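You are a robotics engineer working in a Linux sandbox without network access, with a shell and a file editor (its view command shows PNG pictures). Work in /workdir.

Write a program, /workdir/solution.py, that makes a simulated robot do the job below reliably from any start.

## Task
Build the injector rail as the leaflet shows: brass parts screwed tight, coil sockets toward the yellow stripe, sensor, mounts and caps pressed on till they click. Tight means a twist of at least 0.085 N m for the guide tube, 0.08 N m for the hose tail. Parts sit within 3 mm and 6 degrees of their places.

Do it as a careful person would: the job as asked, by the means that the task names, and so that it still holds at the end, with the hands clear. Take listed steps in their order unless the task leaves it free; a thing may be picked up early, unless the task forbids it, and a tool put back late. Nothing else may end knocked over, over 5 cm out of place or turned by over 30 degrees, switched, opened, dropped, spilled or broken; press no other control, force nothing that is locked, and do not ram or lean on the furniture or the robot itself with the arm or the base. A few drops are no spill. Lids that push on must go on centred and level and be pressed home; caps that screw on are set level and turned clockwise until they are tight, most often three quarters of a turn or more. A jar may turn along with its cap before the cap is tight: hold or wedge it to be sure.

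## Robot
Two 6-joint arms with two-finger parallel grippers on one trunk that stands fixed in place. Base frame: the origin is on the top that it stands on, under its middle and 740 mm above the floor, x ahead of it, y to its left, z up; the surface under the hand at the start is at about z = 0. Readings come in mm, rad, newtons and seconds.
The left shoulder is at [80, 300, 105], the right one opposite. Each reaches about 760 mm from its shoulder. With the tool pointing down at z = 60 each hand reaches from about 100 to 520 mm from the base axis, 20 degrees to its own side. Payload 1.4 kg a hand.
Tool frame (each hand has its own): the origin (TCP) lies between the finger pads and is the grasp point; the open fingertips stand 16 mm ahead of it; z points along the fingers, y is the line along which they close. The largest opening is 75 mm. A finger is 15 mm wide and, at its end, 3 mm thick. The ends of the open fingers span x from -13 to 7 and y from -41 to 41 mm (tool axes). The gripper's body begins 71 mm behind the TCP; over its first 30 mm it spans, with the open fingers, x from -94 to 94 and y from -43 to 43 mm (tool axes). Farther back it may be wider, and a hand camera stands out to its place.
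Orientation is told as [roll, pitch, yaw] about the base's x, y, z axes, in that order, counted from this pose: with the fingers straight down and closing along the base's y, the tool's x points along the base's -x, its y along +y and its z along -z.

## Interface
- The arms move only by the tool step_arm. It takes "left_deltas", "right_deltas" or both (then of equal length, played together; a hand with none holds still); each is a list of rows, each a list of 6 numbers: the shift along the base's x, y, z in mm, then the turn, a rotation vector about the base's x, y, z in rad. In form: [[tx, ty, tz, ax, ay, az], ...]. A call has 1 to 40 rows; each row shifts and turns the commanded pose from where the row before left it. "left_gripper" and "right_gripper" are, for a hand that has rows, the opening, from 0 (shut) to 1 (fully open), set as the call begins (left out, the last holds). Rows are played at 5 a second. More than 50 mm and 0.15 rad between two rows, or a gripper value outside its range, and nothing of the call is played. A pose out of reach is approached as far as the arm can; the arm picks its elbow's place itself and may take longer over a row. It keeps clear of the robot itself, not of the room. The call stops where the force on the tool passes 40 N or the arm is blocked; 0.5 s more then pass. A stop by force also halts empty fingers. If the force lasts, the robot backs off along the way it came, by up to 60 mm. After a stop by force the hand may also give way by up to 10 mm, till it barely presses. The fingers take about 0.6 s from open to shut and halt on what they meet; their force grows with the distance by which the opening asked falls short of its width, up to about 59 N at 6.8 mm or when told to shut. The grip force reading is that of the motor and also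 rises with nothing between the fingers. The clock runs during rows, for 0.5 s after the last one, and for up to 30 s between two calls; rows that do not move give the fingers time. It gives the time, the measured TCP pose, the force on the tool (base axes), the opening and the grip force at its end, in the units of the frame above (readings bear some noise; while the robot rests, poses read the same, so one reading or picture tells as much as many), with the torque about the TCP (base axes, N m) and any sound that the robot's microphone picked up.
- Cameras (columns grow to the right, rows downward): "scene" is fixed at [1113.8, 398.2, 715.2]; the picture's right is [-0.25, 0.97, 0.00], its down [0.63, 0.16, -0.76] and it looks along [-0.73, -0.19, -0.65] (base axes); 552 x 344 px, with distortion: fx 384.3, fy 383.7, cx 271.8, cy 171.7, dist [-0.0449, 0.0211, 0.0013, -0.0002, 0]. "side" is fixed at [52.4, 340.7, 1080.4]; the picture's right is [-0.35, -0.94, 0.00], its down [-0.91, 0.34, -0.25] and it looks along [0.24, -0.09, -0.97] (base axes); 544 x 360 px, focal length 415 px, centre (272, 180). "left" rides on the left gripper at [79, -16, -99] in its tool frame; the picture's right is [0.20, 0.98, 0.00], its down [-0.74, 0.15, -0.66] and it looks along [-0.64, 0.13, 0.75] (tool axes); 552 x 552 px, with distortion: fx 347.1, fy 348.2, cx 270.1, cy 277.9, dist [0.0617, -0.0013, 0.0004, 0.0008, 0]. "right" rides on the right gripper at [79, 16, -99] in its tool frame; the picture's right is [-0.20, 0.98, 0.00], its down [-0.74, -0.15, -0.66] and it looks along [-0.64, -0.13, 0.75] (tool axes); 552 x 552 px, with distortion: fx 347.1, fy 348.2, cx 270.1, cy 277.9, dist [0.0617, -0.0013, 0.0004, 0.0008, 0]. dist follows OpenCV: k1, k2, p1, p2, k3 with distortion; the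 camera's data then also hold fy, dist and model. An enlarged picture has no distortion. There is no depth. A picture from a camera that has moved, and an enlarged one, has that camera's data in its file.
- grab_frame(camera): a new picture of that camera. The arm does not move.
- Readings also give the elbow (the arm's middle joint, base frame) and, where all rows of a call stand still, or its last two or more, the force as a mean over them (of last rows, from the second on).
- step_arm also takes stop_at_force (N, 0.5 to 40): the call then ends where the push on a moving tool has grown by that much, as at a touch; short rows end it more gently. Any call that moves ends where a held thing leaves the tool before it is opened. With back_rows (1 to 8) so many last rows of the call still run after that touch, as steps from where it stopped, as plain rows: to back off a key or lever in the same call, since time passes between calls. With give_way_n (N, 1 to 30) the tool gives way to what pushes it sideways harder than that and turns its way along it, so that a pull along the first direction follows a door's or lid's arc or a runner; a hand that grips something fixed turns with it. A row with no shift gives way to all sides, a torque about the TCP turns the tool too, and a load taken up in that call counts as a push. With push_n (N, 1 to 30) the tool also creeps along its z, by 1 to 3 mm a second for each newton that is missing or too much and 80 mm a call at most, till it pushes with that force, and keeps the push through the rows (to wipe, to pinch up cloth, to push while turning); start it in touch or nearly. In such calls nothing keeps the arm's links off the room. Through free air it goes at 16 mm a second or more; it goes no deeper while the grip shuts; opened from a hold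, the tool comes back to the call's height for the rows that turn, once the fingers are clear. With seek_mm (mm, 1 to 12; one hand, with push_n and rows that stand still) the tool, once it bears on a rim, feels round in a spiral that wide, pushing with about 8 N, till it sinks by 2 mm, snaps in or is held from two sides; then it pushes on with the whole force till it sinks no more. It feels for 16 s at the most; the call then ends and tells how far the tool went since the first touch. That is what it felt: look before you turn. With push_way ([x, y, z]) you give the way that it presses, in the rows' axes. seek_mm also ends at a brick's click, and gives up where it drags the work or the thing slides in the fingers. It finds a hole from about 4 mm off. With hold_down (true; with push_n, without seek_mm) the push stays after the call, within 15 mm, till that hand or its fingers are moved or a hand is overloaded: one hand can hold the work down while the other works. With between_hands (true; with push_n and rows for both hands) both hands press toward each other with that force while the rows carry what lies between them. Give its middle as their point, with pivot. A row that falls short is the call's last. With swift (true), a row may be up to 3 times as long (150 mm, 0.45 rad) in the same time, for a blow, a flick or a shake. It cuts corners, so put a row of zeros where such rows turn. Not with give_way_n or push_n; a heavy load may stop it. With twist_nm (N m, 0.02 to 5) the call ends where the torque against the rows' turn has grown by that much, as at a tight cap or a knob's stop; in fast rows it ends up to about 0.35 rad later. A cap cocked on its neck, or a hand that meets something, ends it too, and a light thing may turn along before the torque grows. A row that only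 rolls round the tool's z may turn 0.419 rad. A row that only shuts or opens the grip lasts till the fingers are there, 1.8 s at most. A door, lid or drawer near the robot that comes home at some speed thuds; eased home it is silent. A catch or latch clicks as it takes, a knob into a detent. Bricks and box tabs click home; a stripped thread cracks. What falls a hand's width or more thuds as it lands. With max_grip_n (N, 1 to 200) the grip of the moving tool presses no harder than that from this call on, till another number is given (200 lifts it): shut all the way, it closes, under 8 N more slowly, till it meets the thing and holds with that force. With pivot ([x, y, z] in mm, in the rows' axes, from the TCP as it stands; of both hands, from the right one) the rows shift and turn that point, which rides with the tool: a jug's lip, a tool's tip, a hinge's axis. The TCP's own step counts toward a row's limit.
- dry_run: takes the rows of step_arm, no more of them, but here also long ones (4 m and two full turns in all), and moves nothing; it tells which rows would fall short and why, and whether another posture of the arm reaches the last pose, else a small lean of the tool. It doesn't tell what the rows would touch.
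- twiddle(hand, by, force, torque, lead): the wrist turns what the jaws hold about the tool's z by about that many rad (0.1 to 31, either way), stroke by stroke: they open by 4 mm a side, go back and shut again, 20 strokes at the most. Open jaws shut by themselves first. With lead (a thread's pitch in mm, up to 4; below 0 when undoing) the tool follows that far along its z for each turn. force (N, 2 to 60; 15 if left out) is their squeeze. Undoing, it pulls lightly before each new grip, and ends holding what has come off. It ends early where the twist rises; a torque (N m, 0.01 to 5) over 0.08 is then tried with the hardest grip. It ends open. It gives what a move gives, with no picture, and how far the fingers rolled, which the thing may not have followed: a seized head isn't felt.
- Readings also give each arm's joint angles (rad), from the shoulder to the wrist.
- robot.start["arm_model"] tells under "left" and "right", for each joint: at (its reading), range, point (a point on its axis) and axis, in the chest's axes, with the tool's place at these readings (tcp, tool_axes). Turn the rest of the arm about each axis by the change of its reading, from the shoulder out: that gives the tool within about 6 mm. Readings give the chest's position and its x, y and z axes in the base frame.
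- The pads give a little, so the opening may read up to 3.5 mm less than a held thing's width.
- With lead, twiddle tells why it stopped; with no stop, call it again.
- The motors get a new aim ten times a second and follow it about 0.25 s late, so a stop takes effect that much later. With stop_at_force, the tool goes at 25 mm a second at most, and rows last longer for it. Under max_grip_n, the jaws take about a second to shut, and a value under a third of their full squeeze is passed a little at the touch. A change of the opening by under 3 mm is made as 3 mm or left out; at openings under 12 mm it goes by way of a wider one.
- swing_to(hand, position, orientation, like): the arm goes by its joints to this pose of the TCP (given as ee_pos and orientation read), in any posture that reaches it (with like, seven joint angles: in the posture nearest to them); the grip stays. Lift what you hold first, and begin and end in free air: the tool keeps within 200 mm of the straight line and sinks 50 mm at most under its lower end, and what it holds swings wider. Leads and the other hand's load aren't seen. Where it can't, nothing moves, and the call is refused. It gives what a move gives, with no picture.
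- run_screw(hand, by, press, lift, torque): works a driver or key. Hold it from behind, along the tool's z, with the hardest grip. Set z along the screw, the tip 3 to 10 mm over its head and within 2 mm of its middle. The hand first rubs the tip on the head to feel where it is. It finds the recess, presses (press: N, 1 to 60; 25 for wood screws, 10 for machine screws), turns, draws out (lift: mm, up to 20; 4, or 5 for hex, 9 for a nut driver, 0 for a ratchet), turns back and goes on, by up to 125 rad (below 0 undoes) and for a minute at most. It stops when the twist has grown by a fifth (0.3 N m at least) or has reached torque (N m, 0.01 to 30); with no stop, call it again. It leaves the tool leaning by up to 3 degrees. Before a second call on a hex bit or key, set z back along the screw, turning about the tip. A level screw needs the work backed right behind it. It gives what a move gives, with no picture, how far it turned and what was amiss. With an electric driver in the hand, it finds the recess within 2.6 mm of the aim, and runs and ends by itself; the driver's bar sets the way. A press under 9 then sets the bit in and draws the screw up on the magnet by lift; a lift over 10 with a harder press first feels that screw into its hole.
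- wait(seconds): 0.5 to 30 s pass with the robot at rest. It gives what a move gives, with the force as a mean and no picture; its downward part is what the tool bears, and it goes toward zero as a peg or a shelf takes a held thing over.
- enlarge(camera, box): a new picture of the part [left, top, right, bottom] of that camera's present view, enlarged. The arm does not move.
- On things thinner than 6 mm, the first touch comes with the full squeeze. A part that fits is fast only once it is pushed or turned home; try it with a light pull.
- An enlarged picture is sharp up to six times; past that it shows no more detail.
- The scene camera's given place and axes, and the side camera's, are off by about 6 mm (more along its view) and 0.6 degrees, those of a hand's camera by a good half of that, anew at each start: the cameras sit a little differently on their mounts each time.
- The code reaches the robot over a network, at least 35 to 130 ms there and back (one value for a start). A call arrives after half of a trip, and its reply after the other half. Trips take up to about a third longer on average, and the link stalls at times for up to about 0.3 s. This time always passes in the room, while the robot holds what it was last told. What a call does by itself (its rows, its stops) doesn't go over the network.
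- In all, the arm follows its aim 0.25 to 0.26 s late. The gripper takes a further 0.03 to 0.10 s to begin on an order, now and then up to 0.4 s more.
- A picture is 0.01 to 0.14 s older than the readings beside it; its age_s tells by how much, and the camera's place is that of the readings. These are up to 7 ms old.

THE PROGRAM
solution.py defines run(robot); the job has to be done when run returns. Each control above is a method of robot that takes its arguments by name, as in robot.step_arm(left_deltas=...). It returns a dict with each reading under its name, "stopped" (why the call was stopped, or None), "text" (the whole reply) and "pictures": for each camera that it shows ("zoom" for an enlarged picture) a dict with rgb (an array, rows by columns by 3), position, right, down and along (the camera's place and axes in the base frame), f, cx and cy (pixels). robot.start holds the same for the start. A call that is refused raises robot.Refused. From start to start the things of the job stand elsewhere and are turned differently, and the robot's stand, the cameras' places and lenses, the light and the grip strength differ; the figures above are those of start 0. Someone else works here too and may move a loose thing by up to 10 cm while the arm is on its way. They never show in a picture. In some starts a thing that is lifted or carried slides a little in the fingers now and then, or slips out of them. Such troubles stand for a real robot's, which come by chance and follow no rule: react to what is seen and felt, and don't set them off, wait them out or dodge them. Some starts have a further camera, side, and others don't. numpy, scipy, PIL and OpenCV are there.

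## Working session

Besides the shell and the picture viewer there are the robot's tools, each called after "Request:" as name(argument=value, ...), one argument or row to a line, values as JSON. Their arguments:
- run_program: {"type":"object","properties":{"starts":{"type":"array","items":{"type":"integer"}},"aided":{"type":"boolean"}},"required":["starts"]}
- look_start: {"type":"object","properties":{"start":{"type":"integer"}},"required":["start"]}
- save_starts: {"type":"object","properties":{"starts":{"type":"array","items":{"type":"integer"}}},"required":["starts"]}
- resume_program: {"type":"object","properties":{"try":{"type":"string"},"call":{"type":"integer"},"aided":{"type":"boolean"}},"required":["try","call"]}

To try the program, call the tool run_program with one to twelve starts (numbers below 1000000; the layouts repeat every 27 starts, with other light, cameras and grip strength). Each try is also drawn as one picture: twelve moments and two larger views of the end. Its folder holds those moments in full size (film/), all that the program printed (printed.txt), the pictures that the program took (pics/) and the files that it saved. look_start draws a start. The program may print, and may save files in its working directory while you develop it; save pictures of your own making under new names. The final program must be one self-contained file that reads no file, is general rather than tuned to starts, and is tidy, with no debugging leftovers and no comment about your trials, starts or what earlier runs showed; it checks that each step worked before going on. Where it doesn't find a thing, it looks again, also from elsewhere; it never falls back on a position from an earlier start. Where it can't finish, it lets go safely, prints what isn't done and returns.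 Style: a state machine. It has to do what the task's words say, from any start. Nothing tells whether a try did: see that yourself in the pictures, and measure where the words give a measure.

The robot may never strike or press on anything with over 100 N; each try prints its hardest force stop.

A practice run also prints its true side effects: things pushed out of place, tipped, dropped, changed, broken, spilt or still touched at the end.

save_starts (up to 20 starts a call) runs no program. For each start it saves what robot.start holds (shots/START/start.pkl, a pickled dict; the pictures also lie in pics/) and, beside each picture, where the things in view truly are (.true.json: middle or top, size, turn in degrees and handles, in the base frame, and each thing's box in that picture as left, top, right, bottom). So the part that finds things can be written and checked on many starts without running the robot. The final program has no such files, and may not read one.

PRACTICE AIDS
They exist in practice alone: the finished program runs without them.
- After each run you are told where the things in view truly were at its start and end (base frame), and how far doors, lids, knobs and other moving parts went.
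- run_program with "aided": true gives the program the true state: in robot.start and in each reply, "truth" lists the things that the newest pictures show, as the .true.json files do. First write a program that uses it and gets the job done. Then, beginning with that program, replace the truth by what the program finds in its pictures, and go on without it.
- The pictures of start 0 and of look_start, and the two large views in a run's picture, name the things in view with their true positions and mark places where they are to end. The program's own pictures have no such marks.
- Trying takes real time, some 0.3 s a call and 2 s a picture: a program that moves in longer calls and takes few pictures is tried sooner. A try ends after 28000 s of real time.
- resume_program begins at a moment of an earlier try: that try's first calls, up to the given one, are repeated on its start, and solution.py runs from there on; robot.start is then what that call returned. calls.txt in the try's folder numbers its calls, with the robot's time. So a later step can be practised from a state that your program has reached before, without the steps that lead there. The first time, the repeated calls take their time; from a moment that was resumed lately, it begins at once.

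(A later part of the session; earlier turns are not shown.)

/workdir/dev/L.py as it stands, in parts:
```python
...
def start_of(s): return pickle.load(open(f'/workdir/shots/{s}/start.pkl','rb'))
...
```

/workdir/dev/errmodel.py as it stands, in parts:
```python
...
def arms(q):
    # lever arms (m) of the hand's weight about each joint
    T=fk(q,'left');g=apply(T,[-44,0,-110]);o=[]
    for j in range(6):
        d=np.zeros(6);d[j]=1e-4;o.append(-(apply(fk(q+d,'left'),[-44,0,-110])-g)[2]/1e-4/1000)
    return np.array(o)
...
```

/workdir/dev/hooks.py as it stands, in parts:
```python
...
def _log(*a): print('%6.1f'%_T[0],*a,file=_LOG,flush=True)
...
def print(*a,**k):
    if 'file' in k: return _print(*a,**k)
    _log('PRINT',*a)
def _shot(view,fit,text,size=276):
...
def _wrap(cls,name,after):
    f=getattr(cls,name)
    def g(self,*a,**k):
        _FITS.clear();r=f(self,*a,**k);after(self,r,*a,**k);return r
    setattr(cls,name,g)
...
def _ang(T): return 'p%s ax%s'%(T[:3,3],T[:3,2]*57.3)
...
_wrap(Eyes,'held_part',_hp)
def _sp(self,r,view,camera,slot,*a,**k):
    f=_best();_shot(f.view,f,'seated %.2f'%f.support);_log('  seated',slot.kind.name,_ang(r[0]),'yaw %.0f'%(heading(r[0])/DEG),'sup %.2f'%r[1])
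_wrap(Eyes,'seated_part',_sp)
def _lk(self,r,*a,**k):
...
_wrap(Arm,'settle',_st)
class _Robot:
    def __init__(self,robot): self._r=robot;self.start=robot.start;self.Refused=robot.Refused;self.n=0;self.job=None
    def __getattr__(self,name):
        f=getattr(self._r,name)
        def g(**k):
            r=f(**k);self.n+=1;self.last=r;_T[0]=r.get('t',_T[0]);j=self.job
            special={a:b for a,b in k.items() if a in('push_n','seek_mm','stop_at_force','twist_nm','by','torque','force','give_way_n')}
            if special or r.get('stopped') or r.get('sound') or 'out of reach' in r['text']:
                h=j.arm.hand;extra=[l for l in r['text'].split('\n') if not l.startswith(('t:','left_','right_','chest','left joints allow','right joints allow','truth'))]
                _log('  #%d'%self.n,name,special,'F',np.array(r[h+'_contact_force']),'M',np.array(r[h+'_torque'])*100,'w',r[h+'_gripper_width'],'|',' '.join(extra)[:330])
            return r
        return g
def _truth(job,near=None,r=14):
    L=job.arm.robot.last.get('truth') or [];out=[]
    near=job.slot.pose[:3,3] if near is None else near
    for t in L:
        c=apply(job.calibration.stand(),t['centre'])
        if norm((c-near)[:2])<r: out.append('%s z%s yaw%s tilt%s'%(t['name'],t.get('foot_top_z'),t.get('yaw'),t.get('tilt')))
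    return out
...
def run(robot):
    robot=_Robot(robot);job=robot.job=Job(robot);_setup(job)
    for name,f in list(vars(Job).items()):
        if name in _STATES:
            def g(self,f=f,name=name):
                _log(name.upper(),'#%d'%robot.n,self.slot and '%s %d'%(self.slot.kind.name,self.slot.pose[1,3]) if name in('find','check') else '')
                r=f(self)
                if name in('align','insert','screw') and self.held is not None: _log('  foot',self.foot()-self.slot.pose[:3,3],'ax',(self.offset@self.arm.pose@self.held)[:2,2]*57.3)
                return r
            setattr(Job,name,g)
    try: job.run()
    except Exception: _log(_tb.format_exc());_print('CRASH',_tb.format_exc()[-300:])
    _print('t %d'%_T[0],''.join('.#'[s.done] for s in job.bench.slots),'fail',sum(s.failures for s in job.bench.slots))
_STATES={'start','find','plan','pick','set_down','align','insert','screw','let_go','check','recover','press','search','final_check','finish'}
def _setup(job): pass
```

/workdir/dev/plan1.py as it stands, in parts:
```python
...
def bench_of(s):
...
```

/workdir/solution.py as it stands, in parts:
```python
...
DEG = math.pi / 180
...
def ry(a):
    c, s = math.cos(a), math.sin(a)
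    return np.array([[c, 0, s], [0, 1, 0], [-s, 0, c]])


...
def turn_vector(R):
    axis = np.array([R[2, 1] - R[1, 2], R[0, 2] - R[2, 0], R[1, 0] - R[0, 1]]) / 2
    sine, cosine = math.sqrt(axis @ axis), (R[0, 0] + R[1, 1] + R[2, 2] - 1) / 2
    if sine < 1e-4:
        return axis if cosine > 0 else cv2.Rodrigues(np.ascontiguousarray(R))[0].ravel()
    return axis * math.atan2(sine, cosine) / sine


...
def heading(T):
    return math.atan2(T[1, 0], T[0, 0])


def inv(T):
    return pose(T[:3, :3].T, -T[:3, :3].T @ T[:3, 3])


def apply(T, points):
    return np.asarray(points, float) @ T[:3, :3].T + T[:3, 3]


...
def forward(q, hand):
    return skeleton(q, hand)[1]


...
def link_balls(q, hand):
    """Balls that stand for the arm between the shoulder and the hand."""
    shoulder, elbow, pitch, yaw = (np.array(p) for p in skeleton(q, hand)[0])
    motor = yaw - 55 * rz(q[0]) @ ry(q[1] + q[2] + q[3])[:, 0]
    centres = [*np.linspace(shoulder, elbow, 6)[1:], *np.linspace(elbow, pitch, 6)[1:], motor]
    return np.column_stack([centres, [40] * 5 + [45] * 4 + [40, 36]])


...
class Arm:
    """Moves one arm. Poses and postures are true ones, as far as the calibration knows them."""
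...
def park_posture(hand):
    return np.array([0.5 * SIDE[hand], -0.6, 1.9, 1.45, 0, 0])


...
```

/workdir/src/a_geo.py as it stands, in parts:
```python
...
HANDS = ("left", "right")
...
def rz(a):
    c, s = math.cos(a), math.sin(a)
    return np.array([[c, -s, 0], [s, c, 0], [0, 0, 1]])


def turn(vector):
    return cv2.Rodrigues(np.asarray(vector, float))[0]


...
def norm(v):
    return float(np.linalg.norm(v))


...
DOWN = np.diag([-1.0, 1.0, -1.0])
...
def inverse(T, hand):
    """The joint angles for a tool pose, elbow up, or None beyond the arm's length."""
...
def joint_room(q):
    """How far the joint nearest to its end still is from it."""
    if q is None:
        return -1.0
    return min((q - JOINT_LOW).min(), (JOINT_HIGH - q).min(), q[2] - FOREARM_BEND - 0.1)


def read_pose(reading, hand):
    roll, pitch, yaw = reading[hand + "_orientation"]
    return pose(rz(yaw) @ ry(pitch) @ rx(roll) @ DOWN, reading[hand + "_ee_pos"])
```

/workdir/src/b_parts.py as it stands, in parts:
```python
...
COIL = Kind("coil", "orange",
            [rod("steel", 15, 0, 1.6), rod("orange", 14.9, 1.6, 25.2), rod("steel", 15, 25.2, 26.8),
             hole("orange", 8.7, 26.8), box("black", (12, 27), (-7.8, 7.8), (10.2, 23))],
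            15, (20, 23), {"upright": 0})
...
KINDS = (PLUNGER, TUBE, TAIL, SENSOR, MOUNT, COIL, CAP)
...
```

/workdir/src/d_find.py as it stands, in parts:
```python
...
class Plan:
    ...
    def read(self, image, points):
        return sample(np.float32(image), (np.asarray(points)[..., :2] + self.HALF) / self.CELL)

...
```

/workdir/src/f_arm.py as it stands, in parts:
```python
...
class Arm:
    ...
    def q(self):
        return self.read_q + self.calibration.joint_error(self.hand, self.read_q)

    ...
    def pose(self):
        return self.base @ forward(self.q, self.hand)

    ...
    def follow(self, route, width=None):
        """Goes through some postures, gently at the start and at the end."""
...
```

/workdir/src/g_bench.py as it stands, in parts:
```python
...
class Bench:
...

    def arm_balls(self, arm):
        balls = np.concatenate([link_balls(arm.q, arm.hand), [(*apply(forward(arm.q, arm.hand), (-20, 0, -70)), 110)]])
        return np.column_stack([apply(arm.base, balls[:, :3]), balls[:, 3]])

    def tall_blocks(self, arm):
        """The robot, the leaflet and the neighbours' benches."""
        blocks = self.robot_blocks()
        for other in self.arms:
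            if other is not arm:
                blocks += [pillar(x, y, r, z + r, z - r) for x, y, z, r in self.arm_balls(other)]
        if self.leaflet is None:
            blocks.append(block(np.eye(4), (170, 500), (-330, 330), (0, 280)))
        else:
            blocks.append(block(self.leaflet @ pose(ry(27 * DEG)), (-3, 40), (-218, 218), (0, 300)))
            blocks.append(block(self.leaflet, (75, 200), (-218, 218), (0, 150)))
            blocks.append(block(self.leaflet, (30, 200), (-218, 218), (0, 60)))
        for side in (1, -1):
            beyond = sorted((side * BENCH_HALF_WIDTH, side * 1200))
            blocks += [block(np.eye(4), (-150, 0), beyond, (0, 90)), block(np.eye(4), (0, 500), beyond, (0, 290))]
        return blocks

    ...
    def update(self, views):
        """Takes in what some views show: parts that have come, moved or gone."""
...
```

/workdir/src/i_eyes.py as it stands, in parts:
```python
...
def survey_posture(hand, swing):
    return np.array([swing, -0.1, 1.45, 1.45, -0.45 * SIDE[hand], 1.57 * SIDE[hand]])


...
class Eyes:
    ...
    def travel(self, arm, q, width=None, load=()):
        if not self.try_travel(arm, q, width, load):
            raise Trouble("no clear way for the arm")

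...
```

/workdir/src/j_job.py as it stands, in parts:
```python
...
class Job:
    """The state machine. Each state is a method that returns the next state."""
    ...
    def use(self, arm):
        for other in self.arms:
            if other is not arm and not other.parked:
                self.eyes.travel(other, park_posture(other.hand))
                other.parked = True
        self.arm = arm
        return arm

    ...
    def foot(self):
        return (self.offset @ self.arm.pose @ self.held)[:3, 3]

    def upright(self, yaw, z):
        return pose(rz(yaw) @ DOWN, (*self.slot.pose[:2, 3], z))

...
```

```bash
cd /workdir && cat > dev/mock.py <<'E'
"""Kinematic smoke test of the job logic: perfect arms, vision replaced by the map."""
import sys;_args=sys.argv[1:];sys.argv=sys.argv[:1]
exec(open('/workdir/dev/plan1.py').read().split("if __name__")[0])
import traceback
class Mock:
    class Refused(Exception): pass
    def __init__(s,start): s.start=start;s.T={h:read_pose(start,h) for h in HANDS};s.w={h:75. for h in HANDS};s.t=0;s.n=0;s.job=None
    def reading(s,text='',stopped=None):
        r={'text':text,'stopped':stopped,'t':s.t}
        for h in HANDS:
            M=s.T[h][:3,:3]@DOWN
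            r.update({h+'_ee_pos':s.T[h][:3,3].copy(),h+'_orientation':[math.atan2(M[2,1],M[2,2]),-math.asin(M[2,0]),math.atan2(M[1,0],M[0,0])],h+'_gripper_width':s.w[h],h+'_contact_force':np.zeros(3)})
        return r
    def step_arm(s,**k):
        s.n+=1;j=s.job;text=''
        for h in HANDS:
            rows=k.get(h+'_deltas')
            if rows is None: continue
            assert 1<=len(rows)<=40
            if h+'_gripper' in k:
                s.w[h]=75*k[h+'_gripper']
                if s.w[h]==0 and j.slot and s.state in('pick','screw','turn_coil'): s.w[h]=2*(j.part if s.state=='pick' else j.slot).kind.radius-1
            for r in rows:
                assert norm(r[:3])<=50 and norm(r[3:])<=.15
                s.T[h]=pose(turn(r[3:])@s.T[h][:3,:3],s.T[h][:3,3]+r[:3]);s.t+=.2
                if joint_room(inverse(s.T[h],h))<-.02: print('   beyond limits',s.state,inverse(s.T[h],h))
            if 'push_n' in k and s.state=='insert': s.T[h][:3,3]+=np.array(k['push_way'])*(j.foot()[2]-j.slot.rest)
            if 'push_n' in k and s.state=='press': text='heard: snap'
        s.t+=.6
        return s.reading(text)
def mock(s,verbose=False):
    B,_=bench_of(s);r=Mock(start_of(s));j=r.job=Job(r)
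    j.calibration.x,j.calibration.P=B.calibration.x,B.calibration.P;j.bench.leaflet=B.leaflet
    need={k:sum(x.kind is k for x in B.slots) for k in KINDS}
    true=[p for k in KINDS for p in sorted([p for p in B.parts if p.kind is k],key=lambda p:-p.score)[:need[k]]];j.bench.parts=list(true)
    for a in j.arms: a.table=np.ones(3)*128
    E=j.eyes;E.look=lambda arm,o=():(None,None);E.loose_part=lambda arm,p:p;E.held_part=lambda arm,k,h,v=None:h
    E.seated_part=lambda arm,slot:slot.pose@pose(rz(.1*(slot.kind is COIL and slot.effort<4)))
    forgot=[];f0=j.bench.forget
    def forget(p): f0(p);forgot[:]=[p]
    j.bench.forget=forget
    j.bench.update=lambda v:(j.bench.parts.extend(forgot) if len(v)==1 else None);j.bench.prepare=lambda v:v
    def survey(arm):
        j.eyes.travel(arm,survey_posture(arm.hand,0.),0);return []
    E.survey=survey
    def calibrate(arm): arm.calibrated=True;return []
    E.calibrate=calibrate
    def start():
        for arm in j.arms: arm.follow([arm.q,np.array([arm.q[0],-0.1,1.45,1.45,0,0])],0)
        j.use(j.arms[0]);j.arms[0].calibrated=True;return j.choose_slot
    state=start;t0=time.time();hist=[]
    while state:
        r.state=state.__name__;hist.append(r.state)
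        if verbose: print(r.state,j.slot and j.slot.kind.name)
        try: state=state()
        except Trouble as e: print('  ',s,r.state,j.slot and j.slot.kind.name,'Trouble:',e,j.part and (j.part.stance,j.part.centre));state=j.recover
    print(s,''.join('.#'[x.done] for x in j.bench.slots),'robot %ds calls %d picks %d cpu %ds'%(r.t,r.n,hist.count('pick'),time.time()-t0),'right' if j.arms[1].calibrated else '',flush=True)
for s in _args: mock(int(s))
E
export OMP_NUM_THREADS=1; (python3 dev/mock.py 0 2 2>&1 | tail -20) & (python3 dev/mock.py 9 10 2>&1 | tail -20); wait
```

```text
9 #################### robot 1296s calls 613 picks 32 cpu 26s 
10 #################### robot 1256s calls 603 picks 31 cpu 24s 
   0 plan mount Trouble: no way to take the mount ('lying', array([ -52.36, -434.1 ,   10.  ]))
   0 plan mount Trouble: no way to take the mount ('lying', array([ -52.36, -434.1 ,   10.  ]))
   0 plan mount Trouble: no way to take the mount ('lying', array([ -52.36, -434.1 ,   10.  ]))
   0 plan mount Trouble: no way to take the mount ('lying', array([ -52.36, -434.1 ,   10.  ]))
   0 plan mount Trouble: no way to take the mount ('lying', array([ -52.36, -434.1 ,   10.  ]))
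   0 plan mount Trouble: no way to take the mount ('lying', array([ -52.36, -434.1 ,   10.  ]))
   0 plan mount Trouble: no way to take the mount ('lying', array([ -52.36, -434.1 ,   10.  ]))
   0 plan mount Trouble: too many attempts at the mount ('lying', array([ -52.36, -434.1 ,   10.  ]))
   0 search coil Trouble: too many attempts at the coil ('upright', array([126.02,  98.64,  13.43]))
Not done: the mount at +104 mm along the rail
Not done: the coil at +63 mm along the rail
Not done: the cap at +63 mm along the rail
0 #########.#####.###. robot 1293s calls 604 picks 30 cpu 37s right
2 #################### robot 1354s calls 655 picks 36 cpu 33s 
```

```bash
cd /workdir && python3 - <<'E'
p='src/g_bench.py';s=open(p).read()
s=s.replace('''    def arm_balls(self, arm):
        balls = np.concatenate([link_balls(arm.q, arm.hand), [(*apply(forward(arm.q, arm.hand), (-20, 0, -70)), 110)]])
''','''    def parked_balls(self, arm):
        q = park_posture(arm.hand)
        balls = np.concatenate([link_balls(q, arm.hand), [(*apply(forward(q, arm.hand), (-20, 0, -70)), 110)]])
''').replace("self.arm_balls(other)","self.parked_balls(other)").replace('"""The robot, the leaflet and the neighbours\' benches."""','"""The robot with its other arm parked, the leaflet and the neighbours\' benches."""')
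open(p,'w').write(s)
p='dev/hooks.py';s=open(p).read()
i=s.index('def _sp(');j=s.index('_wrap(Eyes,\'seated_part\'')
s=s[:i]+'''def _sp(self,r,arm,slot,*a,**k):
    f=max([f for f in _FITS if f.model is slot.kind.model],key=lambda f:f.support);_shot(f.view,f,'seated %.2f'%f.support)
    D=None if r is None else inv(slot.pose)@r
    _log('  seated',slot.kind.name,'NONE' if r is None else _ang(D)+' yaw %.1f'%(heading(D)/DEG),'sup %.2f len %d'%(f.support,f.length),*_truth(arm.robot.job))
'''+s[j:]
s=s.replace("_FITS.clear();r=f(self,*a,**k);after(self,r,*a,**k);return r","_FITS.clear();r=f(self,*a,**k);after(self,r,*a,**k);return r")
s=s.replace("r=f(**k);self.n+=1;self.last=r;","r=f(**k);self.n+=1;self.last=r if 'truth' in r else getattr(self,'last',{});")
s=s.replace("if special or r.get('stopped') or r.get('sound') or 'out of reach' in r['text']:","if name!='dry_run' and (special or r.get('stopped') or 'heard' in r['text'] or 'out of reach' in r['text']):")
s=s.replace("'w',r[h+'_gripper_width'],'|',' '.join(extra)[:330])","'w',r[h+'_gripper_width'],'tcp',np.array(r[h+'_ee_pos']),'|',' '.join(extra)[:200])")
s=s.replace("'press','search','final_check','finish'}","'press','search','review','finish','turn_coil'}")
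s=s.replace("'fail',sum(s.failures for s in job.bench.slots))","'effort %d'%sum(s.effort for s in job.bench.slots),'cpu %d'%_time.process_time())")
s=s.replace("if name in('align','insert','screw') and self.held is not None","if name in('align','insert') and self.held is not None")
s=s.replace("class _Robot:","""def _stk(self,r,*a,**k): _log('  stroke %.2f of %.2f'%(r[0],a[1]),r[1],self.arm.pose[:3,3]-self.upright(0,a[2])[:3,3])
_wrap(Job,'stroke',_stk)
_sl=Arm.slide
def _slide(self,T,*a,**k):
    _sl(self,T,*a,**k);d=self.pose[:3,3]-T[:3,3]
    if norm(d)>4: _log('  slide off',d)
Arm.slide=_slide
class _Robot:""")
open(p,'w').write(s)
E
cat > dev/x3.py <<'E'
def _setup(job):
    S=job.bench.slots;job.bench.slots=[S[i] for i in (1,5,8,10,11,13,17)]
_start=Job.start
def _start2(self):
    r=_start(self);a=self.arm;rng=np.random.default_rng(int(a.robot.start['left_ee_pos'][0]*10));out=[]
    home=np.array([0.,0.2,1.5,1.3,0,0]);self.eyes.travel(a,home);T0=read_pose(a.reading,'left');q0=inverse(T0,'left')
    while len(out)<90:
        c=[(60,300),(60,300),(0,0)][len(out)%3];ang=rng.uniform(-2.2,2.0);rad=rng.uniform(20,220)
        R=rz(rng.uniform(-3.14,3.14))@ry(rng.uniform(-1,1))@rz(rng.uniform(-3.14,3.14))@DOWN
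        q=inverse(pose(R,(c[0]+rad*math.cos(ang),c[1]+rad*math.sin(ang),rng.uniform(15,130))),'left')
        if joint_room(q)<.05: continue
        Q=[q0+(q-q0)*s**.6 for s in np.linspace(0,1,41)];TT=[forward(x,'left') for x in Q]
        rows=[[float(x) for x in (*(B[:3,3]-A[:3,3]),*turn_vector(B[:3,:3]@A[:3,:3].T))] for A,B in zip(TT,TT[1:])]
        try: out.append((np.array(Q),a.robot.dry_run(left_deltas=rows)['text']))
        except a.robot.Refused as e: out.append((np.array(Q),'REF '+str(e)))
    _pk.dump(out,open('dry.pkl','wb'))
    return r
Job.start=_start2
E
export OMP_NUM_THREADS=1; (python3 dev/mock.py 0 1 4 2>&1 | uniq | tail -20) & (python3 dev/mock.py 6 7 8 2>&1 | uniq| tail -20); wait; cat src/*.py dev/hooks.py dev/x3.py > solution.py;  python3 -c "import ast;ast.parse(open('solution.py').read())"
```

```text
6 #################### robot 1356s calls 631 picks 33 cpu 34s right
7 #################### robot 1336s calls 627 picks 33 cpu 30s 
8 #################### robot 1391s calls 656 picks 36 cpu 35s 
   0 search coil Trouble: too many attempts at the coil ('upright', array([126.02,  98.64,  13.43]))
Not done: the coil at +63 mm along the rail
Not done: the cap at +63 mm along the rail
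0 ###############.###. robot 1327s calls 611 picks 32 cpu 35s right
   1 plan cap Trouble: no way to take the cap ('upright', array([ 271.82, -236.93,    7.5 ]))
   1 plan cap Trouble: too many attempts at the cap ('upright', array([ 271.82, -236.93,    7.5 ]))
Not done: the cap at +63 mm along the rail
1 ###################. robot 1394s calls 664 picks 35 cpu 35s 
   4 plan coil Trouble: no way to take the coil ('upright', array([313.99, 288.21,  13.43]))
   4 plan coil Trouble: too many attempts at the coil ('upright', array([313.99, 288.21,  13.43]))
Not done: the coil at +63 mm along the rail
Not done: the cap at +63 mm along the rail
4 ###############.###. robot 1264s calls 613 picks 32 cpu 29s 
```

Request:
run_program(
  starts=[7,9,10,11],
  aided=true,
)

```text
start 7: the program ran to its end; ended at 971 s after 604 calls; force stops 0; side effects: none; picture: runs/015_start7/film.png
truly, at the start (base frame, mm): plunger middle [512.0, -155.0, 13.0], turned -26.0 degrees; injector coil middle [483.0, 362.0, 14.0], turned -97.0 degrees; plunger middle [447.0, 182.0, 13.0], turned 136.0 degrees; injector coil middle [400.0, 375.0, 14.0], turned 57.0 degrees; plunger middle [384.0, -154.0, 13.0], turned 131.0 degrees; injector coil middle [400.0, 599.0, 14.0], turned -63.0 degrees; plunger middle [142.0, -177.0, 13.0], turned -37.0 degrees; injector coil middle [377.0, 464.0, 14.0], turned -122.0 degrees; guide tube middle [132.0, 418.0, 10.0], turned -163.0 degrees; coil cap middle [504.0, 120.0, 8.0], turned 57.0 degrees; guide tube middle [275.0, 167.0, 10.0], turned 54.0 degrees; coil cap middle [244.0, 86.0, 8.0], turned 144.0 degrees; guide tube middle [445.0, 265.0, 10.0], turned -100.0 degrees; coil cap middle [401.0, -102.0, 8.0], turned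 -8.0 degrees; guide tube middle [558.0, 480.0, 10.0], turned 63.0 degrees; coil cap middle [204.0, 17.0, 8.0], turned -149.0 degrees
truly, at the end (base frame, mm): plunger middle [512.0, -155.0, 13.0], turned -26.0 degrees; injector coil middle [483.0, 362.0, 14.0], turned -97.0 degrees; plunger middle [447.0, 182.0, 13.0], turned 136.0 degrees; injector coil middle [344.0, 137.0, 64.0], turned -95.0 degrees; injector coil middle [400.0, 599.0, 14.0], turned -63.0 degrees; plunger middle [142.0, -177.0, 13.0], turned -37.0 degrees; injector coil middle [377.0, 464.0, 14.0], turned -122.0 degrees; guide tube middle [132.0, 418.0, 10.0], turned -163.0 degrees; coil cap middle [504.0, 120.0, 8.0], turned 57.0 degrees; guide tube middle [350.0, 136.0, 62.0], turned -179.0 degrees; coil cap middle [350.0, 136.0, 86.0], turned 85.0 degrees; guide tube middle [445.0, 265.0, 10.0], turned -100.0 degrees; coil cap middle [401.0, -102.0, 8.0], turned -8.0 degrees; guide tube middle [558.0, 480.0, 10.0], turned 63.0 degrees; coil cap middle [204.0, 17.0, 8.0], turned -149.0 degrees; hose tail middle [360.0, 261.0, 58.0], turned -81.0 degrees
t 971 ####### effort 63 cpu 77

start 9: the program ran to its end; ended at 672 s after 490 calls; force stops 0; side effects: none; picture: runs/015_start9/film.png
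truly, at the start (base frame, mm): plunger middle [397.0, 49.0, 13.0], turned -3.0 degrees; injector coil middle [500.0, 301.0, 14.0], turned 133.0 degrees; plunger middle [119.0, 92.0, 13.0], turned -109.0 degrees; injector coil middle [289.0, 692.0, 14.0], turned -80.0 degrees; plunger middle [392.0, 256.0, 13.0], turned -90.0 degrees; injector coil middle [421.0, 825.0, 14.0], turned 152.0 degrees; plunger middle [72.0, 131.0, 13.0], turned -27.0 degrees; injector coil middle [413.0, 395.0, 14.0], turned 21.0 degrees; guide tube middle [523.0, 504.0, 10.0], turned 80.0 degrees; coil cap middle [207.0, 459.0, 8.0], turned 55.0 degrees; guide tube middle [447.0, 576.0, 10.0], turned 51.0 degrees; coil cap middle [406.0, 300.0, 8.0], turned -161.0 degrees; guide tube middle [192.0, 522.0, 10.0], turned -164.0 degrees; coil cap middle [509.0, 231.0, 8.0], turned -179.0 degrees; guide tube middle [361.0, 714.0, 10.0], turned 174.0 degrees; coil cap middle [216.0, 18.0, 8.0], turned -136.0 degrees
truly, at the end (base frame, mm): injector coil middle [319.0, 395.0, 64.0], turned -92.0 degrees; injector coil middle [289.0, 692.0, 14.0], turned -80.0 degrees; plunger middle [392.0, 256.0, 13.0], turned -90.0 degrees; injector coil middle [421.0, 825.0, 14.0], turned 152.0 degrees; injector coil middle [413.0, 395.0, 14.0], turned 21.0 degrees; guide tube middle [523.0, 504.0, 10.0], turned 80.0 degrees; coil cap middle [207.0, 459.0, 8.0], turned 55.0 degrees; guide tube middle [447.0, 576.0, 10.0], turned 51.0 degrees; coil cap middle [406.0, 300.0, 8.0], turned -161.0 degrees; guide tube middle [325.0, 395.0, 62.0], turned 111.0 degrees; coil cap middle [509.0, 231.0, 8.0], turned -179.0 degrees; guide tube middle [361.0, 714.0, 10.0], turned 174.0 degrees; coil cap middle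 [325.0, 395.0, 86.0], turned -116.0 degrees; hose tail middle [171.0, 375.0, 10.0], turned -104.0 degrees; temperature sensor middle [321.0, 312.0, 59.0], turned -117.0 degrees; rubber mount middle [134.0, 275.0, 10.0], turned 18.0 degrees
t 672 ####.## effort 58 cpu 58

start 10: the program ran to its end; ended at 721 s after 489 calls; force stops 0; side effects: none; picture: runs/015_start10/film.png
truly, at the start (base frame, mm): plunger middle [205.0, 233.0, 13.0], turned 69.0 degrees; injector coil middle [323.0, 530.0, 14.0], turned -49.0 degrees; plunger middle [260.0, 448.0, 13.0], turned 29.0 degrees; injector coil middle [506.0, 679.0, 14.0], turned -18.0 degrees; plunger middle [543.0, 95.0, 13.0], turned -31.0 degrees; injector coil middle [473.0, 334.0, 14.0], turned -82.0 degrees; plunger middle [214.0, 339.0, 13.0], turned 63.0 degrees; injector coil middle [431.0, 558.0, 14.0], turned 101.0 degrees; guide tube middle [406.0, 654.0, 10.0], turned 115.0 degrees; coil cap middle [452.0, -31.0, 8.0], turned 135.0 degrees; guide tube middle [98.0, 507.0, 10.0], turned -108.0 degrees; coil cap middle [440.0, 421.0, 8.0], turned 176.0 degrees; guide tube middle [214.0, 579.0, 10.0], turned -149.0 degrees; coil cap middle [502.0, 180.0, 8.0], turned -23.0 degrees; guide tube middle [161.0, 414.0, 10.0], turned 80.0 degrees; coil cap middle [444.0, 55.0, 8.0], turned 137.0 degrees
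truly, at the end (base frame, mm): injector coil middle [323.0, 530.0, 14.0], turned -49.0 degrees; plunger middle [260.0, 448.0, 13.0], turned 29.0 degrees; injector coil middle [506.0, 679.0, 14.0], turned -18.0 degrees; plunger middle [543.0, 95.0, 13.0], turned -31.0 degrees; injector coil middle [473.0, 334.0, 14.0], turned -82.0 degrees; plunger middle [214.0, 339.0, 13.0], turned 63.0 degrees; injector coil middle [316.0, 345.0, 64.0], turned -92.0 degrees; guide tube middle [406.0, 654.0, 10.0], turned 115.0 degrees; coil cap middle [452.0, -31.0, 8.0], turned 135.0 degrees; guide tube middle [322.0, 345.0, 62.0], turned 111.0 degrees; coil cap middle [322.0, 345.0, 86.0], turned 87.0 degrees; guide tube middle [214.0, 579.0, 10.0], turned -149.0 degrees; coil cap middle [502.0, 180.0, 8.0], turned -23.0 degrees; guide tube middle [161.0, 414.0, 10.0], turned 80.0 degrees; coil cap middle [444.0, 55.0, 8.0], turned 137.0 degrees; hose tail middle [330.0, 470.0, 58.0], turned 131.0 degrees
t 720 ####### effort 37 cpu 36

start 11: the program ran to its end; ended at 757 s after 481 calls; force stops 0; side effects: none; picture: runs/015_start11/film.png
truly, at the start (base frame, mm): plunger middle [527.0, -144.0, 13.0], turned 135.0 degrees; injector coil middle [521.0, 365.0, 14.0], turned -131.0 degrees; plunger middle [208.0, 171.0, 13.0], turned -29.0 degrees; injector coil middle [374.0, 592.0, 14.0], turned 105.0 degrees; plunger middle [423.0, 196.0, 13.0], turned 125.0 degrees; injector coil middle [498.0, 272.0, 14.0], turned -68.0 degrees; plunger middle [417.0, 102.0, 13.0], turned 56.0 degrees; injector coil middle [427.0, 330.0, 14.0], turned -157.0 degrees; guide tube middle [234.0, 478.0, 10.0], turned 99.0 degrees; coil cap middle [448.0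, 151.0, 8.0], turned -158.0 degrees; guide tube middle [643.0, 592.0, 10.0], turned -178.0 degrees; coil cap middle [422.0, -79.0, 8.0], turned -76.0 degrees; guide tube middle [436.0, 455.0, 10.0], turned 83.0 degrees; coil cap middle [516.0, 219.0, 8.0], turned 161.0 degrees; guide tube middle [192.0, 275.0, 10.0], turned 30.0 degrees; coil cap middle [115.0, 184.0, 8.0], turned 155.0 degrees
truly, at the end (base frame, mm): plunger middle [527.0, -144.0, 13.0], turned 135.0 degrees; injector coil middle [521.0, 365.0, 14.0], turned -131.0 degrees; injector coil middle [374.0, 592.0, 14.0], turned 105.0 degrees; plunger middle [423.0, 196.0, 13.0], turned 125.0 degrees; injector coil middle [498.0, 272.0, 14.0], turned -68.0 degrees; plunger middle [417.0, 102.0, 13.0], turned 56.0 degrees; injector coil middle [335.0, 273.0, 64.0], turned -91.0 degrees; guide tube middle [342.0, 272.0, 62.0], turned -106.0 degrees; coil cap middle [448.0, 151.0, 8.0], turned -158.0 degrees; guide tube middle [643.0, 592.0, 10.0], turned -178.0 degrees; coil cap middle [342.0, 272.0, 86.0], turned -86.0 degrees; guide tube middle [436.0, 455.0, 10.0], turned 83.0 degrees; coil cap middle [516.0, 219.0, 8.0], turned 161.0 degrees; guide tube middle [192.0, 275.0, 10.0], turned 30.0 degrees; coil cap middle [115.0, 184.0, 8.0], turned 155.0 degrees; hose tail middle [345.0, 397.0, 58.0], turned 124.0 degrees
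t 756 ####### effort 37 cpu 40
```

```bash
cd /workdir; ls runs | tail -5; grep -v "settle\|look ok\|look no\|^ *[0-9.]* PLAN\|PICK\|loose" runs/015_start10/log.txt | sed -e "s/step_arm //; s/  */ /g; s/'plunger z[^']*', //" | cut -c1-190 | tail -n +3 | head -150
```

```text
014_start11
015_start10
015_start11
015_start7
015_start9
 69.2 FIND #128 plunger -21
 75.4 plan plunger upright [-100.9 -140.2 12.9] score 0.64 left cost 2.3 tilt -0 skew 0 sq True open 30 -> slot
 83.7 held ['0.92', '0.92'] w10.5 was p[-0.2 -0. 30.4] ax[ 0. 0. -57.3] now p[-0.3 0.3 31. ] ax[ -0.6 -0.3 -57.3]
 83.7 ALIGN #137 
 87.0 held ['0.66', '0.65'] w10.5 was p[-0.3 0.3 31. ] ax[ -0.6 -0.3 -57.3] now p[-0.5 0.2 30.9] ax[ -1. -0.1 -57.3]
 91.1 foot [ 0.4 -0.4 10. ] ax [ 0. -0.1]
 91.1 INSERT #145 
 93.7 #146 {'push_n': 3} F [1.8 0.7 4.9] M [-2. -1. 4.] w 10.5 tcp [322.3 343.4 69.5] | 
 93.7 foot [ 1.3 0.7 -1.6] ax [-0.4 -0.1]
 93.7 LET_GO #146 
 97.5 CHECK #149 plunger -21
 97.5 seated plunger p[0.3 0. 2.7] ax[ 1.6 0.2 57.3] yaw 0.0 sup 0.52 len 24 plunger z[38.0, 64.0] yaw80.0 tilt0
 97.5 FIND #150 guide tube -21
 100.2 FIND #152 guide tube -21
 103.1 plan guide tube lying [-222.9 128.6 10.3] score 0.92 left cost 21.7 tilt -97 skew 0 sq True open 35 -> ('lying', array([-220. , 160. , 10.3]))
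 111.9 slide off [-0.2 -0.7 -4. ]
 111.9 held ['0.99', '0.98'] w16.1 was p[-30.3 0. 5.8] ax[56.9 -0. 7. ] now p[-31. 0.4 6.7] ax[56.9 -1.1 6.6]
 111.9 SET_DOWN #162 
 120.2 plan guide tube lying [-220. 160. 10.3] score 1.00 left cost 15.7 tilt -53 skew 0 sq True open 35 -> ('upright', array([-220., 160., 24.]))
 129.8 slide off [ 0.4 -2.3 -3.5]
 129.8 held ['0.80', '0.80'] w16.1 was p[-24.8 -0. 27.7] ax[ 46. 0. -34.2] now p[-24. -0.3 28.1] ax[ 45.8 0.3 -34.4]
 129.8 SET_DOWN #177 
 141.3 plan guide tube upright [-220. 160. 24.] score 1.00 left cost 2.7 tilt -0 skew 0 sq True open 35 -> slot
 152.2 slide off [ 0.7 -1.9 -4.3]
 152.2 held ['0.96', '0.97'] w15.7 was p[ 0.5 0. 38. ] ax[ 0. -0. -57.3] now p[ 0.9 0. 37.1] ax[ 1.1 -0.5 -57.3]
 152.2 ALIGN #192 
 156.5 held ['1.00', '1.00'] w15.7 was p[ 0.9 0. 37.1] ax[ 1.1 -0.5 -57.3] now p[ 0.9 0. 37.1] ax[ 1.2 -0.4 -57.3]
 159.9 foot [-0.2 -0.1 29.1] ax [-0. -0.1]
 159.9 INSERT #199 
 162.4 #200 {'push_n': 3} F [1.5 1. 3.8] M [-3. 8. 3.] w 16.1 tcp [323.8 342.5 85.4] | 
 162.4 foot [0.1 0.5 7.4] ax [-0.5 -0.2]
 162.4 LET_GO #200 
 165.7 CHECK #203 guide tube -21
 165.7 seated guide tube p[-0.1 -0.3 3.8] ax[ 0.2 0.3 57.3] yaw -5.6 sup 0.96 len 60 plunger z[38.0, 64.0] yaw80.0 tilt0 guide tube z[42.0, 90.0] yaw111.0 tilt0
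 165.7 SCREW #204 
 185.8 #210 {'push_n': 2, 'twist_nm': 0.1} F [ 4.5 -0.6 4.8] M [-10. 14. 9.] w 15.7 tcp [324.7 341.2 80.1] | 
 193.7 stroke 4.09 of 4.10 None [-0.8 -0.8 1.4]
 206.0 #217 {'twist_nm': 0.1} F [ 6. -1.2 0. ] M [ 1. 4. 12.] w 15.7 tcp [324.9 341.1 81.4] | 
 213.9 stroke 4.09 of 4.10 None [ 0.8 -0.4 0. ]
 225.8 #221 {'twist_nm': 0.1} F [ 3.2 -0.3 0.7] M [-14. 12. 10.] w 15.7 tcp [325. 340.5 81.6] | 
 233.8 stroke 4.09 of 4.10 None [ 0.7 0.2 -0.6]
 245.7 #225 {'twist_nm': 0.1} F [ 3.2 0.3 -0.1] M [-10. -10. 2.] w 15.7 tcp [324.4 340.3 80.7] | 
 254.1 stroke 4.09 of 4.10 None [1.3 0.4 0.2]
 265.1 #231 {'twist_nm': 0.1} F [8.1 1.3 2.3] M [-1. 44. 8.] w 15.7 tcp [324.7 340. 81.7] | 
 273.1 stroke 4.09 of 4.10 None [-1.2 -0.1 0.9]
 284.9 #237 {'twist_nm': 0.1} F [ 1. -1.2 1.2] M [ -5. -16. 8.] w 15.4 tcp [324.3 340.4 81.1] | 
 292.8 stroke 4.09 of 4.10 None [-0.9 -0.5 0.1]
 298.7 #244 {'twist_nm': 0.1} F [2.7 0.8 0.7] M [ 6. 4. -12.] w 15.4 tcp [320.5 338.7 83.7] | stopped in row 6 (left hand): the torque grew by the amount asked; the commanded pose is now the
 301.3 stroke 0.48 of 0.88 stopped in row 6 (left hand): the torque grew by the amount asked; the commanded pose is now the measured one [2.4 1.3 0.1]
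 301.3 seated guide tube p[-0.4 0.4 0.6] ax[ 2.5 -1.3 57.2] yaw 0.3 sup 0.87 len 55 plunger z[38.0, 64.0] yaw80.0 tilt0 guide tube z[38.0, 86.0] yaw117.0 tilt0
 307.6 stroke 0.49 of 0.52 None [-0.6 0.4 0.3]
 307.6 seated guide tube p[-0. 0.1 0. ] ax[ 0.5 -0.1 57.3] yaw 54.4 sup 0.78 len 55 plunger z[38.0, 64.0] yaw80.0 tilt0 guide tube z[38.0, 86.0] yaw111.0 tilt0
 309.4 CHECK #254 guide tube -21
 309.4 seated guide tube p[ 0.1 -0.1 -0.3] ax[-0.2 0.1 57.3] yaw 54.2 sup 0.98 len 62 plunger z[38.0, 64.0] yaw80.0 tilt0 guide tube z[38.0, 86.0] yaw111.0 tilt0
 309.4 FIND #255 mount -104
 312.5 plan mount lying [ -89. -188.9 10. ] score 0.88 left cost 22.6 tilt 60 skew 0 sq True open 38 -> ('upright', array([ 120. , -100. , 12.5]))
 322.5 held ['0.92', '0.69'] w18.9 was p[ 8.7 -0. 16. ] ax[-49.8 0. -28.3] now p[ 8.1 -0.1 15.1] ax[-50. 0.3 -27.9]
 322.5 SET_DOWN #264 
 332.3 slide off [-1.3 0.5 -4.9]
 333.1 plan mount upright [ 120. -100. 12.5] score 1.00 left cost 2.3 tilt -0 skew 0 sq True open 38 -> slot
 342.4 slide off [-1.4 0.6 -6. ]
 342.4 held ['0.75', '0.78'] w18.9 was p[-0.3 -0. 21.2] ax[ 0.3 0. -57.3] now p[-0.8 -0. 21.9] ax[ 0.8 -0.2 -57.3]
 342.4 ALIGN #280 
 346.3 held ['0.65', '0.68'] w18.9 was p[-0.8 -0. 21.9] ax[ 0.8 -0.2 -57.3] now p[-0.8 0.1 22. ] ax[ -0.1 -0.2 -57.3]
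 348.7 foot [-0.2 0.5 11. ] ax [ 0.1 -0. ]
 348.7 INSERT #286 
 351.3 #287 {'push_n': 3} F [0.5 0.6 3.6] M [ 2. -1. 1.] w 18.9 tcp [277.5 265. 50.2] | 
 351.3 foot [ 1.4 0.2 -0.4] ax [-0.7 0.1]
 351.3 LET_GO #287 
 354.5 CHECK #290 mount -104
 354.5 seated mount p[-0.3 -0.1 1. ] ax[-0.8 0.1 57.3] yaw 2.8 sup 0.87 len 49
 354.5 PRESS #291 
 359.4 #295 {'push_n': 5} F [ 1.4 -0.6 6.1] M [-1. -8. 0.] w 0.0 tcp [276.4 265. 68.5] | 
 360.7 #296 {'push_n': 11} F [ 3.3 0.4 11.4] M [ -4. -11. 0.] w 0.0 tcp [276.2 265.1 68.2] | 
 362.1 #297 {'push_n': 17} F [ 2.2 0. 15.9] M [ -8. -17. 1.] w 0.0 tcp [276.8 265.5 67.2] | heard: snap
 363.9 CHECK #298 mount -104
 363.9 seated mount p[-0.3 -0.2 0.4] ax[-0.4 0.3 57.3] yaw 0.0 sup 0.84 len 48
 363.9 FIND #299 sensor -104
 367.1 plan sensor lying [-170.6 -283.1 9. ] score 0.74 left cost 4.6 tilt -60 skew 0 sq True open 36 -> slot
 377.2 slide off [-1.8 1.7 -3.7]
 377.2 held ['0.79', '0.42'] w16.4 was p[-17.8 -0. 24.2] ax[ 49.7 0. -28.4] now p[-19.6 0.1 23. ] ax[ 49.9 -0.2 -28.2]
 377.2 ALIGN #311 
 382.9 held ['0.73', '0.43'] w16.4 was p[-19.6 0.1 23. ] ax[ 49.9 -0.2 -28.2] now p[-19.7 0. 23.1] ax[ 50.1 -0. -27.7]
 387.6 foot [-0.4 0.9 12.7] ax [-0.1 -0.3]
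 387.6 INSERT #320 
 390.1 #321 {'push_n': 3} F [-1.7 0.2 3.1] M [-10. 14. 2.] w 16.4 tcp [320.7 253. 69.2] | 
 390.1 foot [ 0.4 0.7 -1.1] ax [-0.3 -0.6]
 390.1 LET_GO #321 
 393.8 CHECK #324 sensor -104
 393.8 seated sensor p[ 0.4 -0.4 0.3] ax[-0.9 -0.5 57.3] yaw 1.9 sup 0.90 len 52
 393.8 PRESS #325 
 403.1 #330 {'push_n': 5} F [ 3.3 -0.2 7.5] M [ 2. -9. 0.] w 0.0 tcp [318.5 262.1 94.2] | 
 404.4 #331 {'push_n': 11} F [ 4.6 0.1 12.2] M [ 2. -4. -1.] w 0.0 tcp [318.3 262.6 93.8] | 
 405.8 #332 {'push_n': 17} F [ 4.2 -0.8 16.9] M [ -1. -10. 4.] w 0.0 tcp [318.6 262.2 92.9] | heard: snap
 407.6 CHECK #333 sensor -104
 407.6 seated sensor p[ 0.1 -0.3 -0.3] ax[ 0.2 -0.1 57.3] yaw 3.5 sup 0.94 len 65
 407.6 FIND #334 hose tail 104
 409.6 plan hose tail lying [ 82.2 -214.1 9.8] score 0.90 left cost 16.2 tilt -60 skew 0 sq True open 31 -> ('upright', array([-220., 160., 20.]))
 421.8 slide off [-0.8 1.5 -6.6]
 421.8 held ['0.85', '0.85'] w10.8 was p[-27.6 -0. 30.4] ax[ 49.6 0. -28.6] now p[-28.2 0. 30.1] ax[ 48.8 -0.4 -30. ]
 421.8 SET_DOWN #345 
 434.4 plan hose tail upright [-220. 160. 20.] score 1.00 left cost 0.8 tilt -0 skew 0 sq True open 31 -> slot
 444.7 slide off [ 0.2 -0.4 -4.6]
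 444.7 held ['0.98', '0.98'] w11.2 was p[ 0.1 -0. 38.1] ax[ -0.1 0. -57.3] now p[ 0.1 -0.1 36.9] ax[ 1.1 -0.4 -57.3]
 444.7 ALIGN #359 
 448.4 held ['0.96', '0.96'] w11.2 was p[ 0.1 -0.1 36.9] ax[ 1.1 -0.4 -57.3] now p[-0. -0.1 37. ] ax[ 1.2 -0.4 -57.3]
 450.9 foot [-0.5 0.2 9.8] ax [ 0.2 -0. ]
 450.9 INSERT #365 
 453.5 #366 {'push_n': 3} F [4.5 1.9 4.9] M [ 4. 28. -1.] w 11.2 tcp [330.9 463.4 82.1] | 
 470.6 #367 {'push_n': 6, 'seek_mm': 4} F [1. 1.3 9.5] M [-6. 11. 5.] w 11.2 tcp [331. 463.8 81. ] | the left tool went since the first touch: [0.1, 0.0, -0.8]
 470.6 foot [0.2 0.1 3.5] ax [-0.4 -0.8]
 470.6 LET_GO #367 
 474.3 slide off [ 2.9 1.1 -5.7]
 475.0 slide off [ 1.2 0.3 -4.7]
 475.0 CHECK #371 hose tail 104
 475.0 seated hose tail p[ 0. -0.2 4.3] ax[-0.4 -0.2 57.3] yaw 14.6 sup 1.00 len 52
 475.0 SCREW #372 
 493.1 #379 {'push_n': 2, 'twist_nm': 0.1} F [5.2 1.6 6.4] M [-9. -2. 13.] w 11.2 tcp [333.5 463.2 79. ] | 
 500.8 stroke 4.01 of 4.01 None [-0.5 -0.5 0.6]
 511.7 #383 {'twist_nm': 0.1} F [ 3.2 2.2 -0.4] M [-21. -10. 13.] w 10.8 tcp [333.4 461.8 81. ] | 
 519.4 stroke 4.01 of 4.01 None [-1. 0.3 1.5]
 531.1 #388 {'twist_nm': 0.1} F [-4.6 -2.5 0.3] M [ 15. -16. 12.] w 10.8 tcp [332.8 462.6 80.7] | 
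 538.8 stroke 4.01 of 4.01 None [-0.8 0.3 0.1]
 548.1 #392 {'twist_nm': 0.1} F [5.8 2.7 2.3] M [-14. -6. 8.] w 10.8 tcp [333.8 462. 80. ] | 
 555.8 stroke 4.01 of 4.01 None [-0.4 0.8 0.2]
 566.7 #396 {'twist_nm': 0.1} F [-0.4 -1.3 1. ] M [ -3. -20. 8.] w 10.8 tcp [333. 462.9 80.2] | 
 574.4 stroke 4.01 of 4.01 None [ 0.2 -0.3 0.5]
 584.1 #400 {'twist_nm': 0.1} F [6.6 4.4 2.1] M [-27. 3. 5.] w 10.8 tcp [333.9 463.1 80.2] | 
 591.8 stroke 4.00 of 4.01 None [-1.8 -0.8 -0.2]
 598.0 #405 {'twist_nm': 0.1} F [2.1 1.7 2.3] M [ 1. -2. -9.] w 10.8 tcp [330. 460.2 83. ] | stopped in row 8 (left hand): the torque grew by the amount asked; the commanded pose is now the 
 601.1 stroke 0.83 of 1.39 stopped in row 8 (left hand): the torque grew by the amount asked; the commanded pose is now the measured one [-0.4 -0.2 -0.7]
 601.1 seated hose tail p[0.2 0.1 0.5] ax[-0.6 -0. 57.3] yaw 14.4 sup 0.94 len 58
 606.4 stroke 0.49 of 0.52 None [-0.1 1. -0.6]
 606.4 seated hose tail p[ 0.2 -0.1 0.5] ax[-0.4 -0.3 57.3] yaw 14.7 sup 0.94 len 58
 608.0 CHECK #414 hose tail 104
 608.0 seated hose tail p[ 0.1 -0.1 0.3] ax[-0.2 -0.4 57.3] yaw 14.6 sup 0.99 len 58
 608.0 FIND #415 coil -21
 611.0 plan coil upright [ 99.7 198.8 13.4] score 0.71 left cost 9.4 tilt 10 skew 0 sq True open 48 -> ('upright', array([ 60. , -240. , 13.4]))
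 622.6 slide off [-1.5 -1. -6.9]
 622.6 held ['0.85', '0.85'] w29.0 was p[ 3.1 -0. 28.6] ax[-10.1 0. -56.4] now p[ 2.2 0.1 27.5] ax[ -9.2 0.1 -56.6]
 622.6 SET_DOWN #425 
 632.1 slide off [ 0.2 0.3 -4.5]
 632.1 plan coil upright [ 60. -240. 13.4] score 1.00 left cost 1.4 tilt -0 skew 0 sq True open 48 -> slot
 645.0 slide off [-0.7 -0. -6.6]
 645.0 held ['0.73', '0.72'] w28.0 was p[-0.3 0. 27.9] ax[ -0.3 -0. -57.3] now p[ 0.9 0.1 26.9] ax[ 0.6 -0. -57.3]
 645.0 ALIGN #439 
 650.9 held ['0.79', '0.79'] w28.0 was p[ 0.9 0.1 26.9] ax[ 0.6 -0. -57.3] now p[ 1.1 0. 26.2] ax[ 1. -0. -57.3]
 654.4 foot [-0.1 0.2 39. ] ax [0. 0.]
 654.4 INSERT #447 
 657.0 #448 {'push_n': 3} F [ 0.8 -0.6 0.8] M [-1. 2. -2.] w 28.0 tcp [325.4 344.2 93.5] | 
```

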